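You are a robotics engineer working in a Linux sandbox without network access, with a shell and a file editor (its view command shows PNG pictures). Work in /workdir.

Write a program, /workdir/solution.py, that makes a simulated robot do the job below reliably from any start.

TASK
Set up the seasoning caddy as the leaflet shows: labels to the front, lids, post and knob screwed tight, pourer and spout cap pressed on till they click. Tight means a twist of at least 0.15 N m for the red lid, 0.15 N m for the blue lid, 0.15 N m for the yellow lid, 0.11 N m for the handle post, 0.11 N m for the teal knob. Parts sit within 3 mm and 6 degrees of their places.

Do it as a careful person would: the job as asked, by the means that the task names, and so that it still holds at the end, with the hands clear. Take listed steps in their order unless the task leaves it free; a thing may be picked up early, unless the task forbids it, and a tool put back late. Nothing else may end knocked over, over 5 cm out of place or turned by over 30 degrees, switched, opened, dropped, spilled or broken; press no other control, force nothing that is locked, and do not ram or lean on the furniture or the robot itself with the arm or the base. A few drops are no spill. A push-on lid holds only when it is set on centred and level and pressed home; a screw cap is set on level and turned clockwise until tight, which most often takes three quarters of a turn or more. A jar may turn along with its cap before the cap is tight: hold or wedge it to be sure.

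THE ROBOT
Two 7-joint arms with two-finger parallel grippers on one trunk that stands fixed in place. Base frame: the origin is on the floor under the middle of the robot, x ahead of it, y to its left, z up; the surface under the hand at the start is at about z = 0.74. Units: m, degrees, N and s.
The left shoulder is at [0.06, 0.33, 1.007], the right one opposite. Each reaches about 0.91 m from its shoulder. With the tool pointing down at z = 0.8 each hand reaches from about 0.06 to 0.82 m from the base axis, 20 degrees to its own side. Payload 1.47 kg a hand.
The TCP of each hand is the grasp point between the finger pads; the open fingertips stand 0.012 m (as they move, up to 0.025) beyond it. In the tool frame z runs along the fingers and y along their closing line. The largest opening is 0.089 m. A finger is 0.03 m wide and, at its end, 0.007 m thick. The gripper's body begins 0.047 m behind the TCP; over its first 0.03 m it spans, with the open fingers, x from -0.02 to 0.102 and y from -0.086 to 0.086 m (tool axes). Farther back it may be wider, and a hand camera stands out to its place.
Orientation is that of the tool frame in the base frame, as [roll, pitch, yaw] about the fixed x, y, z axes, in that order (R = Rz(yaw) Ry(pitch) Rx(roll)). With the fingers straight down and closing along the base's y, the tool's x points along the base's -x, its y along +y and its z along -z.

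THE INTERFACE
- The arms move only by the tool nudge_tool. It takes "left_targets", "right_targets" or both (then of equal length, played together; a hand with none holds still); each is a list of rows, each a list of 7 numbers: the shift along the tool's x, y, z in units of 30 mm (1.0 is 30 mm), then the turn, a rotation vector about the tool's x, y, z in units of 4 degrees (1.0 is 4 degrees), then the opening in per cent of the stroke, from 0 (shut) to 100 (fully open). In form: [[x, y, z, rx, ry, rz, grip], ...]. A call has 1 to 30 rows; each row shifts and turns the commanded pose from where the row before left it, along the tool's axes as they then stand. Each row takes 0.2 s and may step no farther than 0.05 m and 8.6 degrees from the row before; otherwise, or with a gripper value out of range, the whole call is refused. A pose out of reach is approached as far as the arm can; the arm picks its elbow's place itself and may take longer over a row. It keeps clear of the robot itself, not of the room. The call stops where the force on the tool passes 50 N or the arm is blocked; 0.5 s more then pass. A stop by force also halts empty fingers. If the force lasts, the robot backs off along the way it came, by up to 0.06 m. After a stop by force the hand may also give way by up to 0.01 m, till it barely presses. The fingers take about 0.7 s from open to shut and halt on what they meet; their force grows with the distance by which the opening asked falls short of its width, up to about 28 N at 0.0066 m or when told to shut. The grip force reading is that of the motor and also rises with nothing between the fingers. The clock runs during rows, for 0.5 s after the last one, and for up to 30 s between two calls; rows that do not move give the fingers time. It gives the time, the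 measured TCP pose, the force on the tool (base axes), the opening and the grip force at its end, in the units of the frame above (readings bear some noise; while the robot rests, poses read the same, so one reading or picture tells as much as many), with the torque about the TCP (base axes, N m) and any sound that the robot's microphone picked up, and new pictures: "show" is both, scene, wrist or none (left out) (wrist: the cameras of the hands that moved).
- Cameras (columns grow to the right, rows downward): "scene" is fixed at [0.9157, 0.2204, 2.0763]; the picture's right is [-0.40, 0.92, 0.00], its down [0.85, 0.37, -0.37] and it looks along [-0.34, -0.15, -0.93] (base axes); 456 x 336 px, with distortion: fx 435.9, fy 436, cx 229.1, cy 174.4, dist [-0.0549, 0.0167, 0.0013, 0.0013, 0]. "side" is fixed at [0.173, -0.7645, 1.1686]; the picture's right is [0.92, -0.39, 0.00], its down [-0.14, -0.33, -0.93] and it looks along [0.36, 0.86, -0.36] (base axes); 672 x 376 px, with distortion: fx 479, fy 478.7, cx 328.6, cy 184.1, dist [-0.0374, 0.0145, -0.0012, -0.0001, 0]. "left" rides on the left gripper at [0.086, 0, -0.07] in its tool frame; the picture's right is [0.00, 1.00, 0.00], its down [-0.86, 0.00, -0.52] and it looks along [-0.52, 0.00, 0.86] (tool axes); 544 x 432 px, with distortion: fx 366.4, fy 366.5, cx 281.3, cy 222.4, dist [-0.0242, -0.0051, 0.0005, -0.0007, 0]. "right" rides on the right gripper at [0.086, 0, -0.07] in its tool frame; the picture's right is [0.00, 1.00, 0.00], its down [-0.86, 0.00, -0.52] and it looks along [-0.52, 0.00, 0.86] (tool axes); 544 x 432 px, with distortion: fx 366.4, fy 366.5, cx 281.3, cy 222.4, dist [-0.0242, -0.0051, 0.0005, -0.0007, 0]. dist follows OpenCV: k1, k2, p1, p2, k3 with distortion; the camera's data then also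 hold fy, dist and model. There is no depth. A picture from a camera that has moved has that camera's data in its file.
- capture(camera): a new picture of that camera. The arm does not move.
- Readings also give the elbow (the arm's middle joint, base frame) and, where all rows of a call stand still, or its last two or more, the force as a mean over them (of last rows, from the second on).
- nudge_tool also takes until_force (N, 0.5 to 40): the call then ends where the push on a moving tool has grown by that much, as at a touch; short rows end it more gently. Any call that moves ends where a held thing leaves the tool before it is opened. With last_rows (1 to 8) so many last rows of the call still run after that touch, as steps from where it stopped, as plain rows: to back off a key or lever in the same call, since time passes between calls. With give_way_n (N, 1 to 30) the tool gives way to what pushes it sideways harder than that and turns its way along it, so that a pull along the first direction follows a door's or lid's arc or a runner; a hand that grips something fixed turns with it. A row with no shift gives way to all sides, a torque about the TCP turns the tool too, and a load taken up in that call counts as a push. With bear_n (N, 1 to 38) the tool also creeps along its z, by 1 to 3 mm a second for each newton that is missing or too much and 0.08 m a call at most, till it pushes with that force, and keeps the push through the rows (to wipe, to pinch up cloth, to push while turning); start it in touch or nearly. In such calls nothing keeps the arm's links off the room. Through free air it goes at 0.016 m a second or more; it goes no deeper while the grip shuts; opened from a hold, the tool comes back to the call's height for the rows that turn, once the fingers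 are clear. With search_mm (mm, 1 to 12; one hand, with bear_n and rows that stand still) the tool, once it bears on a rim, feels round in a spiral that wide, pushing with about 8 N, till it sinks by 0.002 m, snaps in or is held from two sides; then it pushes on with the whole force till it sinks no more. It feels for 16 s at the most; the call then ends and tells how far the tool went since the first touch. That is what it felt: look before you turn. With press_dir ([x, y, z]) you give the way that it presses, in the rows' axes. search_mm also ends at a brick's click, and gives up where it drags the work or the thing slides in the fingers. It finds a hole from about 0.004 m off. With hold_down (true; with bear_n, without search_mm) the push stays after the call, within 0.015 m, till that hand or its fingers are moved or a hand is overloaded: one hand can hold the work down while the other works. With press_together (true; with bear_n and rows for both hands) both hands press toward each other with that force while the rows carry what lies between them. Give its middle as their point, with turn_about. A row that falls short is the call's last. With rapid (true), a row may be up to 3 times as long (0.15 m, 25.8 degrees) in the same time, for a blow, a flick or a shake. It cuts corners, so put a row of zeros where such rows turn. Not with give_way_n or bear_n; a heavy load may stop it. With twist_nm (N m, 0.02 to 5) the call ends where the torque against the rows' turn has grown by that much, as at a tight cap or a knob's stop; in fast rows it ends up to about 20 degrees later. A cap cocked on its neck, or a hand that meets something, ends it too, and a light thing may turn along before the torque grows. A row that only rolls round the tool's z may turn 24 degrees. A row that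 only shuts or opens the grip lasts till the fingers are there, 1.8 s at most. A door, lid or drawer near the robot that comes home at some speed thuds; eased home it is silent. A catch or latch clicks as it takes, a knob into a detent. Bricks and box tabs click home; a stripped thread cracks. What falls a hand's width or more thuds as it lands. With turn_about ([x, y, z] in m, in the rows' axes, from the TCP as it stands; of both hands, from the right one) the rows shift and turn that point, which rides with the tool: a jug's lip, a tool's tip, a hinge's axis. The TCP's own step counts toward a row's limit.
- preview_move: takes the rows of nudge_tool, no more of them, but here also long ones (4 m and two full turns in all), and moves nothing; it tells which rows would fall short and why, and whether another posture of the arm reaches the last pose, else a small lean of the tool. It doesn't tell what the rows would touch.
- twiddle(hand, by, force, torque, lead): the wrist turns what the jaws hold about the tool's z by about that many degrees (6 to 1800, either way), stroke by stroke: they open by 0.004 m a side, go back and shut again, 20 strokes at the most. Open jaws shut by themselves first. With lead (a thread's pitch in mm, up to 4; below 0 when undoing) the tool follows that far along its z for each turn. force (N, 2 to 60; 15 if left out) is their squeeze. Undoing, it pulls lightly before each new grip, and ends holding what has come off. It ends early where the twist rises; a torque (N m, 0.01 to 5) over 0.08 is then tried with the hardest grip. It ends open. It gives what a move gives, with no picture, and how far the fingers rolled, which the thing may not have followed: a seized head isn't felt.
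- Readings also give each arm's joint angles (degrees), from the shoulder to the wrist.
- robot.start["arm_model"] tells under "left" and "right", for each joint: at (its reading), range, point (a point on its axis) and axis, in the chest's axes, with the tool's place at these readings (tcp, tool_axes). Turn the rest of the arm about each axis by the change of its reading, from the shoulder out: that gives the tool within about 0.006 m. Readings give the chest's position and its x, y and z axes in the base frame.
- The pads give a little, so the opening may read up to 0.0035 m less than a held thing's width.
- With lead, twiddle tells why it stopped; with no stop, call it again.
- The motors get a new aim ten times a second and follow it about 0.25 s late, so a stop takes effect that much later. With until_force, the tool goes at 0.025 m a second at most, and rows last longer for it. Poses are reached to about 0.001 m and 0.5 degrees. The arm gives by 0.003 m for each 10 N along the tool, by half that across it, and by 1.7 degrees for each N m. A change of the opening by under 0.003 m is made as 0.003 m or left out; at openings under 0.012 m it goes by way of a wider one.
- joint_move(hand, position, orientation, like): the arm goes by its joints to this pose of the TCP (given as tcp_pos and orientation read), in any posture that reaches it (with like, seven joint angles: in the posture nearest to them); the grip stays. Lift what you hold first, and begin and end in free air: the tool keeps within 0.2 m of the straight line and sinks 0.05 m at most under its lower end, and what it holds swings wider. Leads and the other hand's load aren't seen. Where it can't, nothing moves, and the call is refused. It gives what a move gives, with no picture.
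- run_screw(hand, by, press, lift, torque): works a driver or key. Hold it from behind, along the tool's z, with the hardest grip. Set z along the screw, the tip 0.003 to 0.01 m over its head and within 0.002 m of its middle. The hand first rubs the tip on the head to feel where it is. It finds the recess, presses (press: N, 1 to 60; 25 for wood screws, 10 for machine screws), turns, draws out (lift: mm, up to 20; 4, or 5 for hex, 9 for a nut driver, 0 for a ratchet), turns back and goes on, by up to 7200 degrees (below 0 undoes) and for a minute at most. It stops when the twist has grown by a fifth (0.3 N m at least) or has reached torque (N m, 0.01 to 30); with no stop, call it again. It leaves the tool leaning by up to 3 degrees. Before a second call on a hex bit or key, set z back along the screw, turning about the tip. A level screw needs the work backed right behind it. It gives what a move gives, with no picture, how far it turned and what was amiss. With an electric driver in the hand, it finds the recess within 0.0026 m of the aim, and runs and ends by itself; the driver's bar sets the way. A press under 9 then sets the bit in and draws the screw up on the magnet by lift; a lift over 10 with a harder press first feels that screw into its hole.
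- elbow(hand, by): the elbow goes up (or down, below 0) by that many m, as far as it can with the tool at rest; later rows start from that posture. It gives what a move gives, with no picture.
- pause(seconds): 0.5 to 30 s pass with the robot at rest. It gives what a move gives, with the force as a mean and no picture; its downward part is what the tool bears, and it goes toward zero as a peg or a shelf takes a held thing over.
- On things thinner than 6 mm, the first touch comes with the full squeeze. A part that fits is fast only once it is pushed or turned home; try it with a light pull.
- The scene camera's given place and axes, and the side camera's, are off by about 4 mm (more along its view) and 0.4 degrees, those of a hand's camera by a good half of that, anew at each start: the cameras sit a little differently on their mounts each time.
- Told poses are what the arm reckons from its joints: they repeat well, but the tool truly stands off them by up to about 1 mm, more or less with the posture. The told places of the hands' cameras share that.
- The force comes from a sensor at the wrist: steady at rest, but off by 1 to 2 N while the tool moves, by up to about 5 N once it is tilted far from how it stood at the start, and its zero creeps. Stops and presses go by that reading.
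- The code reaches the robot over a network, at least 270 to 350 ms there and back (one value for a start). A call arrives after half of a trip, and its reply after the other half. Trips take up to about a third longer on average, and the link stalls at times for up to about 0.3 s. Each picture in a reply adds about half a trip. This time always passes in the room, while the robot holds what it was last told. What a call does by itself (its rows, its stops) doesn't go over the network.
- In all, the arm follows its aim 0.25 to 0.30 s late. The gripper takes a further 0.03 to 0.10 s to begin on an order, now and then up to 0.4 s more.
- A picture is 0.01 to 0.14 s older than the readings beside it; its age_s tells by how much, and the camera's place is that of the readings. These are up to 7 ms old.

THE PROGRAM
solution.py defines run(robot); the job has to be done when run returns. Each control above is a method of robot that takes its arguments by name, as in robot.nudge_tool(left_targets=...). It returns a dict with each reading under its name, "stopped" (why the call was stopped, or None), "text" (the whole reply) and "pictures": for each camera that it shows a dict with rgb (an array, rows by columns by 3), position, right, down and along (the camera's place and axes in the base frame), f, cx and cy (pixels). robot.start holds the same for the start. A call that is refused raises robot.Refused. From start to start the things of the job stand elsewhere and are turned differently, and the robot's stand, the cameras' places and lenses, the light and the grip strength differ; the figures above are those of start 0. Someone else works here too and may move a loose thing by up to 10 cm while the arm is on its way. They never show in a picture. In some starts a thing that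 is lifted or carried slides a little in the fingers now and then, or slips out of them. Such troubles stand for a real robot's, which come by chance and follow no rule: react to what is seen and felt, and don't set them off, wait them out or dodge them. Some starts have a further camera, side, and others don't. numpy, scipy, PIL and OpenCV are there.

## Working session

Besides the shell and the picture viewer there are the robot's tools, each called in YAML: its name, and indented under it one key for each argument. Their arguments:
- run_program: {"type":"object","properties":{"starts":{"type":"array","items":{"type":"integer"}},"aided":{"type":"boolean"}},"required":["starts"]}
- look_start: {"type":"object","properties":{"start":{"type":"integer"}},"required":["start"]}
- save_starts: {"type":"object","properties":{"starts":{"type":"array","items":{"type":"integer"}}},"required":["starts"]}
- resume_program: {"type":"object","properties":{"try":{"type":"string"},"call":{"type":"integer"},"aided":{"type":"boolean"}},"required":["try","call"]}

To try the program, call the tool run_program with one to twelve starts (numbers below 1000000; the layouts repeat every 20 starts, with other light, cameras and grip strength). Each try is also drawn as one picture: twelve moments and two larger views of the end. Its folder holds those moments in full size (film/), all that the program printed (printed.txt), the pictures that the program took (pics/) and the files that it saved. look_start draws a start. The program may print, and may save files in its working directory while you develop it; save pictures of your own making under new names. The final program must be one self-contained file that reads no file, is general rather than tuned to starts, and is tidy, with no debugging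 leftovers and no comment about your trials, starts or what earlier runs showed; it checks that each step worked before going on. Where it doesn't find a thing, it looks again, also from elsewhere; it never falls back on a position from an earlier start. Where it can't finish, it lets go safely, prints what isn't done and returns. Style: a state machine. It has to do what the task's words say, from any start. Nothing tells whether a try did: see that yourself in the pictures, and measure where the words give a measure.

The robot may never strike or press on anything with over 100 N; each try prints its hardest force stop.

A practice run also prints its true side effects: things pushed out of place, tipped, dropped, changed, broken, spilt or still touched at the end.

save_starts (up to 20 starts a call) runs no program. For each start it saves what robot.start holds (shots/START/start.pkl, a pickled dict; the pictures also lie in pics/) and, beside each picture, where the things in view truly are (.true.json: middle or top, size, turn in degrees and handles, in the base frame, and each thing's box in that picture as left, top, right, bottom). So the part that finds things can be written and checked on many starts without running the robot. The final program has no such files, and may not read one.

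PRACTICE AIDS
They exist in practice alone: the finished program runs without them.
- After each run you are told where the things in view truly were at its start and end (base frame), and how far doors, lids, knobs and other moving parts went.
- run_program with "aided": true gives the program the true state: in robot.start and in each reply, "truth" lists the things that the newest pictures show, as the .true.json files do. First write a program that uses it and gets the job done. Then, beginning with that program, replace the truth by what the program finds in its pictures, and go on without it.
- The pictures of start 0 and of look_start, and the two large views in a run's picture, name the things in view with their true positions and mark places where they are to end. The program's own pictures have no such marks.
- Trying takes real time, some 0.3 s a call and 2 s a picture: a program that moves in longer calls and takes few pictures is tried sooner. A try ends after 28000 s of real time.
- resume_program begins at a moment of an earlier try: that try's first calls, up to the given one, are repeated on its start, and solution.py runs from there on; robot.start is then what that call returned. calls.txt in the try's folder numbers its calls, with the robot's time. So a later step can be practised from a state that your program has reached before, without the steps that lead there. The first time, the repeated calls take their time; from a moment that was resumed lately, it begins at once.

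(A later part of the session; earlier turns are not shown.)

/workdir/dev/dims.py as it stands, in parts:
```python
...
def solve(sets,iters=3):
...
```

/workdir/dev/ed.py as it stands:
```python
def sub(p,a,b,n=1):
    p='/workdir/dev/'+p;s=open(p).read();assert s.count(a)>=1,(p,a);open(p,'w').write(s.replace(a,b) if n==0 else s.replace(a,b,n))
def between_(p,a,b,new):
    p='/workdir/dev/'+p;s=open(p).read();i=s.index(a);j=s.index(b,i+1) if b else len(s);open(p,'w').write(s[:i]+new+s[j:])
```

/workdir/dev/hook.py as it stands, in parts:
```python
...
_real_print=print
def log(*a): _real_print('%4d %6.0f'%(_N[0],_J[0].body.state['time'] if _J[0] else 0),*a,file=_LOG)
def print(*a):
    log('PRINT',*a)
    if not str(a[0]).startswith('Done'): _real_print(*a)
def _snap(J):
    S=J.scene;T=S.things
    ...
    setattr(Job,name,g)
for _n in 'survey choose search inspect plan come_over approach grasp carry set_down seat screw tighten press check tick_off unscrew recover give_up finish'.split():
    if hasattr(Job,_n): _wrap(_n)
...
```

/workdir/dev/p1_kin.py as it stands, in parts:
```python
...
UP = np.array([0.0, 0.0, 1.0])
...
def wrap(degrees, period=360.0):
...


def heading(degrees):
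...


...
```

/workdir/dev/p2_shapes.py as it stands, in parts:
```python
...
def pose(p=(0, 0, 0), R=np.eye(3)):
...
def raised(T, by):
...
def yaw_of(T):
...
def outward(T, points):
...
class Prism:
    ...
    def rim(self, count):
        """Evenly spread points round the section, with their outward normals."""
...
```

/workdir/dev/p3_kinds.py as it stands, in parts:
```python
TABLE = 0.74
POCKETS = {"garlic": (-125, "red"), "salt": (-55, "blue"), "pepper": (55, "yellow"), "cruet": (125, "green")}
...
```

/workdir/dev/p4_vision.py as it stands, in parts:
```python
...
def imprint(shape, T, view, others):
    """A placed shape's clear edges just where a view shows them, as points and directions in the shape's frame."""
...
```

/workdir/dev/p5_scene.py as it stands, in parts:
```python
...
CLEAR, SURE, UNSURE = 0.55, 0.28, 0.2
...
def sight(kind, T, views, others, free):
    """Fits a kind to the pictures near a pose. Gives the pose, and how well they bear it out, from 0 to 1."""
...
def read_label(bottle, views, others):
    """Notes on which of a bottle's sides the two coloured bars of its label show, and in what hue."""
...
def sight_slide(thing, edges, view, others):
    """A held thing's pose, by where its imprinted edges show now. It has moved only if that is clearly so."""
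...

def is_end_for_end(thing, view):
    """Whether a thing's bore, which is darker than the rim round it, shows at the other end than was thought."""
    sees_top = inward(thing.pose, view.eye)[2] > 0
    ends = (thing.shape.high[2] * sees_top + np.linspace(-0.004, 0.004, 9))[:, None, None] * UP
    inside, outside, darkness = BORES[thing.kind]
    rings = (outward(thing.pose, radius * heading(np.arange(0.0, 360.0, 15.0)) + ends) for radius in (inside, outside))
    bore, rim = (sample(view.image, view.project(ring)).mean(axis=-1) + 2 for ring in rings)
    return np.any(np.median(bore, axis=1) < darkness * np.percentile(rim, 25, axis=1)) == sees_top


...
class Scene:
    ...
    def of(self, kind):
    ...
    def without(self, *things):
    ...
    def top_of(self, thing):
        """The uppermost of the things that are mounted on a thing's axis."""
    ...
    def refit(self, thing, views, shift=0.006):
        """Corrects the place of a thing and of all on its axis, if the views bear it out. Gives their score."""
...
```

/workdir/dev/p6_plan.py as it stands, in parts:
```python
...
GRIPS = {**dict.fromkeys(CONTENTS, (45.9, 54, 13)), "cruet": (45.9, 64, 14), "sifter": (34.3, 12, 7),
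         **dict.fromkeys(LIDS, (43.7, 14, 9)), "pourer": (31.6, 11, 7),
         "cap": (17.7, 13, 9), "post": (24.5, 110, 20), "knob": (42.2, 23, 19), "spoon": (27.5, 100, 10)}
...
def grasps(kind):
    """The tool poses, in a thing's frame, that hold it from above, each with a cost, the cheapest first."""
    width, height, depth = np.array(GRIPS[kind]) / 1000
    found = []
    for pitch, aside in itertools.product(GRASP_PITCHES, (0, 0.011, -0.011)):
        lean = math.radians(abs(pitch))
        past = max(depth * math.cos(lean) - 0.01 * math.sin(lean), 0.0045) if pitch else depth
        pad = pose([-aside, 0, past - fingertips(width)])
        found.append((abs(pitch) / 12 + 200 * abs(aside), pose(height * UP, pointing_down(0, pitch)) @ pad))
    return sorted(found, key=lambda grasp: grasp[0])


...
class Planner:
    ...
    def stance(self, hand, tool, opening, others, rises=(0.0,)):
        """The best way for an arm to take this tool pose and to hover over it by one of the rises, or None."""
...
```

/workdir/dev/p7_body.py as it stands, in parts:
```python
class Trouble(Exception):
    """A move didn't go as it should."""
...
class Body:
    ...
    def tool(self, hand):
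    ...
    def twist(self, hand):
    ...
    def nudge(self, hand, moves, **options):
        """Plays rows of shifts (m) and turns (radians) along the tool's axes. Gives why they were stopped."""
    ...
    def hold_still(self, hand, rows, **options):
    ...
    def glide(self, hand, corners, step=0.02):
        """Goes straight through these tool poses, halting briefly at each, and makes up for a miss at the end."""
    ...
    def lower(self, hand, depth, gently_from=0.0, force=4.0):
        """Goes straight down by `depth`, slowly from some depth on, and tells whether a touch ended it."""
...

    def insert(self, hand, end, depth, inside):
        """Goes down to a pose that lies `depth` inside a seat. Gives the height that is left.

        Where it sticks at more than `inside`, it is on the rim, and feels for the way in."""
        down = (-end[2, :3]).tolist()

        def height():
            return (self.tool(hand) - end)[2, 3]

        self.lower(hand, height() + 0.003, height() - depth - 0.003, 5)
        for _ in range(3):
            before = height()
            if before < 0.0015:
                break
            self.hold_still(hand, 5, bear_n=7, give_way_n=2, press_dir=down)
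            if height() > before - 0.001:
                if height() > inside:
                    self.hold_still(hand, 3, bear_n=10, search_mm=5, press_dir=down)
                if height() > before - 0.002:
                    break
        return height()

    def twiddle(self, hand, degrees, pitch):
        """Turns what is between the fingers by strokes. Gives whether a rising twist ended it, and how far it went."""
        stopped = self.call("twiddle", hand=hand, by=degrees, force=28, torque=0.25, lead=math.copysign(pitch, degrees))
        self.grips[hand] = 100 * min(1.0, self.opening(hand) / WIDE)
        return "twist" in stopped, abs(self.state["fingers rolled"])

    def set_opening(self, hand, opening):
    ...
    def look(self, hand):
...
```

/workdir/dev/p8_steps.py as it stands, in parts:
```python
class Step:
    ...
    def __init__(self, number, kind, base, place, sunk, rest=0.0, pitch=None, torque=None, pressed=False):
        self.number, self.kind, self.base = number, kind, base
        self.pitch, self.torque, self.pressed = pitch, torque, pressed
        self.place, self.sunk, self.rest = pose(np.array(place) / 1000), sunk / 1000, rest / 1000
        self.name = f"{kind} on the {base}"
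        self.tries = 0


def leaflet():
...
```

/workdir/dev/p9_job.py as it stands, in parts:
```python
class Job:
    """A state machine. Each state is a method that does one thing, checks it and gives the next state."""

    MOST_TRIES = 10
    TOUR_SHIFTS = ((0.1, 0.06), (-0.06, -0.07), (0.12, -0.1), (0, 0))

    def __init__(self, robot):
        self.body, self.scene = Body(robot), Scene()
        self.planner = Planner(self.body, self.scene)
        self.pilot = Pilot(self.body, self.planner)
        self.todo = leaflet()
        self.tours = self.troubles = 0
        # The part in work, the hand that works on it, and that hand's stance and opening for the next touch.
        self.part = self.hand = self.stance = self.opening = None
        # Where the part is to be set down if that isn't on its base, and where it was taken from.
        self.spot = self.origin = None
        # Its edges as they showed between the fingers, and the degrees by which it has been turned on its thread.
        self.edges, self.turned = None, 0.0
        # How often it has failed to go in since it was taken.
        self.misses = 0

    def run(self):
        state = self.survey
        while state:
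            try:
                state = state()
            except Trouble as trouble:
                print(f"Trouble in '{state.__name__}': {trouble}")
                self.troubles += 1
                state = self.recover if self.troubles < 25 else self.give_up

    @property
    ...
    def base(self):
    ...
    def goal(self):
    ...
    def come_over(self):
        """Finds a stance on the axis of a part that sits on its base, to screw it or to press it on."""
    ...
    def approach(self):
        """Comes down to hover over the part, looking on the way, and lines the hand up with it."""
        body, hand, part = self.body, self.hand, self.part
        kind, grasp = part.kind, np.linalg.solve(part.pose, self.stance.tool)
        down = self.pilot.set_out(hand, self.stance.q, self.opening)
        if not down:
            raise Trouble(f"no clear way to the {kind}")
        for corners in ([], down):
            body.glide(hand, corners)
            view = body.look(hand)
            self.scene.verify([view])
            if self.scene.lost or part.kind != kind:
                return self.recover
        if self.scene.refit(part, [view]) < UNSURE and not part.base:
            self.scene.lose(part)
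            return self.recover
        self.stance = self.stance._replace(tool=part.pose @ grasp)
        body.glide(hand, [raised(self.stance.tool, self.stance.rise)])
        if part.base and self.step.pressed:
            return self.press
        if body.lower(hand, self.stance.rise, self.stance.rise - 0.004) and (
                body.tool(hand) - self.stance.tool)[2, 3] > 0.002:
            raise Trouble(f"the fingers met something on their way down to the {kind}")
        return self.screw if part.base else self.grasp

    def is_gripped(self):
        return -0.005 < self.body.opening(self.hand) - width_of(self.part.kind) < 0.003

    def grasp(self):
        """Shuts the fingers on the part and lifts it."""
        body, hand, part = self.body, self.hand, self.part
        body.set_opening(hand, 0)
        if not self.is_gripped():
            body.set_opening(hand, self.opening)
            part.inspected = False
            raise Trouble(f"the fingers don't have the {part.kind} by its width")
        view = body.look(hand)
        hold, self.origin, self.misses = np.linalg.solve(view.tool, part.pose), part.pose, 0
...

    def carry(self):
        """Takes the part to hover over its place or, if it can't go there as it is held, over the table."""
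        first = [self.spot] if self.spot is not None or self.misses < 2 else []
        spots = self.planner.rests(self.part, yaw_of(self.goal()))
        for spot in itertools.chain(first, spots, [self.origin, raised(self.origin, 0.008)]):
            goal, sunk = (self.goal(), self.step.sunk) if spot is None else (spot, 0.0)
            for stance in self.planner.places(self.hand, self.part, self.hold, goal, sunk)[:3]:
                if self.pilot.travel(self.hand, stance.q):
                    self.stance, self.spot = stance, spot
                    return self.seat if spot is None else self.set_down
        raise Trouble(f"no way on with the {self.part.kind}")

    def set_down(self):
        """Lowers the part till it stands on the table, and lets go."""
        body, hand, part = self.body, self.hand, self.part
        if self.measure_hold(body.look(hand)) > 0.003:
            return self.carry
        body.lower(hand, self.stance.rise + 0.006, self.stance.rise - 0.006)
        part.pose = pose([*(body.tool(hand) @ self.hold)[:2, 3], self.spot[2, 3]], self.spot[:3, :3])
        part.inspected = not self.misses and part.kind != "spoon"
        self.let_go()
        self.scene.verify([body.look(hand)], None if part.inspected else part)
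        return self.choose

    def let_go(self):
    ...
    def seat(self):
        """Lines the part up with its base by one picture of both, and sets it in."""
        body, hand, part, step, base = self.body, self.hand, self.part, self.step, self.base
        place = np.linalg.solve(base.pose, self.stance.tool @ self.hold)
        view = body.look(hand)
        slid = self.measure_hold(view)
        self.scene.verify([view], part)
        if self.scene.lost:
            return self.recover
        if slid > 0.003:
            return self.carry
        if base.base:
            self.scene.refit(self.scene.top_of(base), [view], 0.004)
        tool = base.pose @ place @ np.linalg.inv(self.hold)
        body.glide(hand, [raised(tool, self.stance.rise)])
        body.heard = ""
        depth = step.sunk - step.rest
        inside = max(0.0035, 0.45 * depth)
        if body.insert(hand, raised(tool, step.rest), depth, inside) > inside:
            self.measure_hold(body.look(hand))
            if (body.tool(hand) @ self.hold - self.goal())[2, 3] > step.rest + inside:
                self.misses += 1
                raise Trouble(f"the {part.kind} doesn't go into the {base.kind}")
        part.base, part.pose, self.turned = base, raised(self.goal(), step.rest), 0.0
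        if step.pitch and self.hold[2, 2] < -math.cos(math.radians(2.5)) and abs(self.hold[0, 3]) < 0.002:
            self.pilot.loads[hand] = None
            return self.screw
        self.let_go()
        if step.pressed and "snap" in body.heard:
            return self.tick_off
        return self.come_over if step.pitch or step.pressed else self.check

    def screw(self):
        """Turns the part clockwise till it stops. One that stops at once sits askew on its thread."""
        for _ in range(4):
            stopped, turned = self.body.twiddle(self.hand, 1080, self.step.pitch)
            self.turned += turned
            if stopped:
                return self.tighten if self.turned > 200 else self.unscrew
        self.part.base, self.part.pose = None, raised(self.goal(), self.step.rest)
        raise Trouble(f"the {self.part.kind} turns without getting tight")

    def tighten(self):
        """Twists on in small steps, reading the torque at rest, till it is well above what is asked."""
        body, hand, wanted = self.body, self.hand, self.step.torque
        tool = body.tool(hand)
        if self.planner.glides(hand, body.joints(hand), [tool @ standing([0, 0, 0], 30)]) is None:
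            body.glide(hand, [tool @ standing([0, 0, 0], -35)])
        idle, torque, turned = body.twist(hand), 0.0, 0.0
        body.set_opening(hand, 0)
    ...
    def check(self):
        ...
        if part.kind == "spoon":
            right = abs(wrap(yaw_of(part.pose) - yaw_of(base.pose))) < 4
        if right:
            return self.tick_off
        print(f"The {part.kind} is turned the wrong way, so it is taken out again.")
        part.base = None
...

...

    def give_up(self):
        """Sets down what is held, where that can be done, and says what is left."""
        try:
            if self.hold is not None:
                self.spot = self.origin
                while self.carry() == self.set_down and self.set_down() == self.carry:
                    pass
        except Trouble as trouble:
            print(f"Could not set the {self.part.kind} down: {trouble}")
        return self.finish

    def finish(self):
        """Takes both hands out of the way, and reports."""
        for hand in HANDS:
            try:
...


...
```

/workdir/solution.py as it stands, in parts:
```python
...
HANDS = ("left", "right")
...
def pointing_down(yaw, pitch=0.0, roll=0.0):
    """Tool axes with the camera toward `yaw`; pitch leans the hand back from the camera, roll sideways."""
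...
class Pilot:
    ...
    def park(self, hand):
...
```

```bash
cd /workdir; cat > /tmp/e.py <<'E'
exec(open('/workdir/dev/ed.py').read())
sub('p5_scene.py','''def is_end_for_end(''','''def sight_swing(spoon, view, others):
    """The pose of a spoon that is held by its bowl, about which it can swing either way."""
    lever = -0.1 * spoon.pose[:3, 2]
    free = np.array([0.1 * np.r_[np.cross(axis, lever), axis] for axis in spoon.pose[:3, :2].T] + [0.007 * np.eye(6)[2]])
    T, score = sight("spoon", spoon.pose, [view], others, free)
    return T if score > SURE else spoon.pose


def is_end_for_end(''')
sub('p6_plan.py','found.append((abs(pitch) / 12 + 200 * abs(aside),','found.append((0.7 * bool(pitch) + abs(pitch) / 12 + 200 * abs(aside),')
between_('p7_body.py','    def insert(','    def twiddle(','''    def ease_in(self, hand, depth):
        """Bears down lightly, giving way to the sides, for as long as the hand sinks, by `depth` at most."""
        floor = self.tool(hand)[2, 3] - depth + 0.0015
        for _ in range(3):
            before = self.tool(hand)
            if before[2, 3] > floor:
                self.hold_still(hand, 5, bear_n=7, give_way_n=2, press_dir=(-before[2, :3]).tolist())
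            if (before - self.tool(hand))[2, 3] < 0.001:
                break

    def feel_round(self, hand):
        """Feels in a spiral for the way down into a seat."""
        self.hold_still(hand, 3, bear_n=10, search_mm=5, press_dir=(-self.tool(hand)[2, :3]).tolist())

''')
sub('p9_job.py','''        # How often it has failed to go in since it was taken.
        self.misses = 0
''','''        # How often it has failed to go in since it was taken, and how far it has moved in the fingers.
        self.misses, self.slid = 0, 0.0
''')
sub('p9_job.py','''            except Trouble as trouble:
                print(f"Trouble in '{state.__name__}': {trouble}")
                self.troubles += 1
                state = self.recover if self.troubles < 25 else self.give_up
''','''            except (Trouble, ArithmeticError, LookupError, TypeError, ValueError, cv2.error) as trouble:
                print(f"Trouble in '{state.__name__}': {trouble}")
                self.troubles += 1
                ends = {self.give_up: self.finish, self.finish: None}
                state = ends.get(state, self.recover if self.troubles < self.MOST_TROUBLES else self.give_up)
''')
sub('p9_job.py','    MOST_TRIES = 10\n','    MOST_TRIES, MOST_TROUBLES = 10, 25\n')
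between_('p9_job.py','        view = body.look(hand)\n        hold, self.origin','    def carry(','''        view = body.look(hand)
        hold = np.linalg.solve(view.tool, part.pose)
        hold[1, 3] -= outward(hold, GRIPS[part.kind][1] / 1000 * UP)[1]
        self.edges = imprint(part.shape, view.tool @ hold, view, self.scene.without(part))
        self.pilot.loads[hand] = part, hold
        self.origin, self.misses, self.slid = part.pose, 0, 0.0
        body.glide(hand, [raised(view.tool, self.stance.rise)], 0.01)
        self.measure_hold(body.look(hand))
        return self.carry

    def measure_hold(self, view):
        """Sees how the part sits in the fingers. Gives how far it has moved in them since the last look."""
        part, others = self.part, self.scene.without(self.part)
        if not self.is_gripped():
            raise Trouble(f"the {part.kind} has left the fingers")
        part.pose = before = view.tool @ self.hold
        if part.kind == "spoon":
            part.pose = sight_swing(part, view, others)
        elif self.edges:
            part.pose = sight_slide(part, self.edges, view, others)
        if part.kind in POCKETS:
            read_label(part, [view], others)
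        self.pilot.loads[self.hand] = part, np.linalg.solve(view.tool, part.pose)
        moved = np.linalg.norm(outward(part.pose, part.shape.wire) - outward(before, part.shape.wire), axis=1).max()
        self.slid += moved
        return moved

''')
sub('p9_job.py','''        first = [self.spot] if self.spot is not None or self.misses < 2 else []
''','''        retake = self.misses >= 2 and self.part.kind != "spoon"
        first = [] if retake and self.spot is None else [self.spot]
''')
sub('p9_job.py','''        if self.measure_hold(body.look(hand)) > 0.003:
            return self.carry
''','''        if self.measure_hold(body.look(hand)) > 0.003:
            return self.choose
''')
between_('p9_job.py','        if slid > 0.003:\n','    def screw(','''        if slid > 0.003:
            return self.choose
        if base.base:
            self.scene.refit(self.scene.top_of(base), [view], 0.004)
        aside = pose(0.002 * (self.misses > 1) * heading(120.0 * self.misses))
        body.glide(hand, [aside @ raised(base.pose @ place @ np.linalg.inv(self.hold), self.stance.rise)])
        body.heard = ""
        body.lower(hand, self.height_left() + 0.003, self.height_left() - step.depth - 0.003, 5)
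        body.ease_in(hand, self.height_left())
        return self.feel_in if self.is_on_rim() else self.settle

    def height_left(self):
        """How far the held part is above where it comes to rest on its base."""
        return (self.body.tool(self.hand) @ self.hold - self.goal())[2, 3] - self.step.rest

    def is_on_rim(self):
        """Whether the hand is too high for the part to be in its seat, even if it has slid in the fingers."""
        limit = max(0.0035, 0.45 * self.step.depth)
        if self.height_left() > limit:
            self.measure_hold(self.body.look(self.hand))
        return self.height_left() > limit

    def feel_in(self):
        """Feels for the seat with a part that is on its rim. The spoon would only swing, so it is lifted anew."""
        if self.part.kind != "spoon":
            self.body.feel_round(self.hand)
            self.body.ease_in(self.hand, self.height_left())
        if self.is_on_rim():
            self.misses += 1
            raise Trouble(f"the {self.part.kind} doesn't go into the {self.base.kind}")
        return self.settle

    def settle(self):
        """Leaves the part in its seat, unless it is to be screwed and the fingers have it right for that."""
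        part, step = self.part, self.step
        part.base, part.pose, self.turned = self.base, raised(self.goal(), step.rest), 0.0
        if step.pitch and self.hold[2, 2] < -0.999 and abs(self.hold[0, 3]) < 0.002 and self.slid < 0.003:
            self.pilot.loads[self.hand] = None
            return self.screw
        self.let_go()
        if step.pressed and "snap" in self.body.heard:
            return self.tick_off
        return self.come_over if step.pitch or step.pressed else self.check

''')
sub('p8_steps.py','''        self.name = ''','''        self.depth = self.sunk - self.rest
        self.name = ''')
sub('p9_job.py','''            right = abs(wrap(yaw_of(part.pose) - yaw_of(base.pose))) < 4
''','''            off = np.linalg.solve(self.goal(), part.pose)
            right = abs(yaw_of(off)) < 4 and np.linalg.norm(off[:3, 3]) < 0.005
''')
sub('p9_job.py','is turned the wrong way, so it is taken out again','sits the wrong way, so it is taken out again')
between_('p9_job.py','    def give_up(','    def finish(','''    def give_up(self):
        """Sets down what is held on a free spot, or else straight below the hand."""
        self.spot = self.origin
        with contextlib.suppress(Trouble):
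            for _ in range(3):
                if self.hold is not None and self.carry() == self.set_down:
                    self.set_down()
        if self.hold is not None:
            self.body.lower(self.hand, self.body.tool(self.hand)[2, 3] - TABLE)
            self.let_go()
        return self.finish

''')
sub('hook.py',"set_down seat screw","set_down seat feel_in settle screw")
sub('hook.py','''    log('PRINT',*a)
''','''    log('PRINT',*a)
    if sys.exc_info()[1] is not None and not isinstance(sys.exc_info()[1],Trouble): log(traceback.format_exc());_real_print('BUG')
''')
E
python3 /tmp/e.py; cat >> dev/hook.py <<'E'
    if UNDO and not J.todo:
        B=J.body
        for st in leaflet():
            if st.pitch and st.kind!='post':
                J.todo=[st];J.part=J.scene.of(st.kind)[0]
                try:
                    J.come_over();J.approach();h=J.hand;idle=B.twist(h);B.set_opening(h,0);q=[]
                    for i in range(14):
                        B.nudge(h,np.radians([[0,0,0,0,0,-.7],[0]*6,[0]*6]));q.append(B.twist(h)-idle)
                    _real_print('UNDO',st.kind,np.round(q,2));J.let_go()
                except Trouble as e: _real_print('undo trouble',e)
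UNDO=0
E
./build.sh dev; awk 'length>120' dev/p*.py
```

```text
2231 solution.py
    free = np.array([0.1 * np.r_[np.cross(axis, lever), axis] for axis in spoon.pose[:3, :2].T] + [0.007 * np.eye(6)[2]])
        found.append((0.7 * bool(pitch) + abs(pitch) / 12 + 200 * abs(aside), pose(height * UP, pointing_down(0, pitch)) @ pad))
```

```bash
cd /workdir; cat > /tmp/e.py <<'E'
exec(open('/workdir/dev/ed.py').read())
sub('p5_scene.py','''    free = np.array([0.1 * np.r_[np.cross(axis, lever), axis] for axis in spoon.pose[:3, :2].T] + [0.007 * np.eye(6)[2]])
    T, score = sight("spoon", spoon.pose, [view], others, free)
''','''    swings = [0.1 * np.r_[np.cross(axis, lever), axis] for axis in spoon.pose[:3, :2].T]
    T, score = sight("spoon", spoon.pose, [view], others, np.array([*swings, [0, 0, 0.007, 0, 0, 0]]))
''')
sub('p6_plan.py','''        found.append((0.7 * bool(pitch) + abs(pitch) / 12 + 200 * abs(aside), pose(height * UP, pointing_down(0, pitch)) @ pad))
''','''        cost = 0.7 * bool(pitch) + abs(pitch) / 12 + 200 * abs(aside)
        found.append((cost, pose(height * UP, pointing_down(0, pitch)) @ pad))
''')
sub('hook.py','UNDO=0','        for h in HANDS: J.pilot.park(h)\nUNDO=1')
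E
python3 /tmp/e.py; ./build.sh dev; python3 -m pyflakes solution.py 2>/dev/null | head
export OMP_NUM_THREADS=1 OPENBLAS_NUM_THREADS=1; cat dev/tfind.py | head -30;  (python3 dev/tfind.py 0 2 9 12 > /tmp/t1 & python3 dev/tfind.py 14 17 18 19 > /tmp/t2; wait; cat /tmp/t1 /tmp/t2 | cut -c1-200)
```

```text
2233 solution.py
exec(open('/workdir/dev/lib.py').read())
import time
KINDS=list(SHAPES)+['sifter']*2
for s in map(int,sys.argv[1:]):
    V,TH=load_views(s);t0=time.time()
    S=Scene();S.measure_table(V);S.find(V);S.verify(V);F=S.things;t1=time.time();o=[];L=[]
    for t in F:
        _,sc=sight(t.kind,t.pose,V,S.without(t),on_table(.003,6*(t.kind in PERIODS or tilt_of(t.pose)>45)))
        m=min((x for x in TH if x.kind==t.kind),key=lambda x:np.linalg.norm(outward(x.pose,x.shape.middle)-t.middle))
        e=np.linalg.norm(outward(m.pose,m.shape.middle)-t.middle)*1e3
        dy=wrap(yaw_of(t.pose)-yaw_of(m.pose),PERIODS.get(t.kind,1))
        if e>6 or abs(dy)>8*(1+99*(t.kind=='spoon')) or abs(tilt_of(t.pose)-tilt_of(m.pose))>10 or sc<.4: o.append('%s e%.0f dy%.0f sc%.2f'%(t.kind,e,dy,sc))
        if t.kind in POCKETS:
            ks=label_sides(t);k=ks[0];kt=int(round(wrap(yaw_of(m.pose)-yaw_of(t.pose))/90))%4
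            L.append((np.delete(t.bars,kt).max(),t.bars[kt] if t.sights[kt]>.4 else 9))
            if t.label_hue.any() and t.kind!='cruet' and max(CONTENTS,key=lambda k:t.label_hue@unit(COLOURS[POCKETS[k][1]][:2]))!=t.kind: o.append('colour %s %s'%(t.kind,t.label_hue))
            if len(ks)>1: o.append(t.kind[0]+str(len(ks))+'?'+'!'*(kt not in ks))
            elif abs(wrap(yaw_of(t.pose)+90*k-yaw_of(m.pose)))>30: o.append('WRONG LABEL %s %s %s'%(t.kind,'',''))
    S.fill(.28);S.carve(V)
    print(s,len(F),'front %.3f wall %.3f'%(S.front,S.wall),'bare %.2f lab %.2f'%(max(l[0] for l in L),min(l[1] for l in L)),o,flush=True)
    pickle.dump((S.front,S.wall,S.relief,[(t.kind,t.pose) for t in F]),open(f'/workdir/data/scene{s}.pkl','wb'))
0 16 front 0.347 wall 0.498 bare 0.03 lab 0.71 []
2 16 front 0.345 wall 0.500 bare 0.02 lab 0.36 ['p2?', 'cruet e1 dy-6 sc0.40', 'c3?']
9 16 front 0.195 wall 0.546 bare 0.03 lab 9.00 ['g3?', 'p2?', 'c2?']
12 16 front 0.247 wall 0.548 bare 0.03 lab 0.29 ['p2?', 'g3?']
14 16 front 0.195 wall 0.548 bare 0.04 lab 0.44 ['cap e3 dy0 sc0.49', 'p2?', 'c3?']
17 16 front 0.347 wall 0.498 bare 0.04 lab 0.56 ['p2?', 'cap e2 dy0 sc0.43']
18 16 front 0.297 wall 0.600 bare 0.04 lab 0.51 ['p3?', 'c3?']
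19 16 front 0.195 wall 0.598 bare 0.07 lab 0.51 ['s2?', 'c2?']
```

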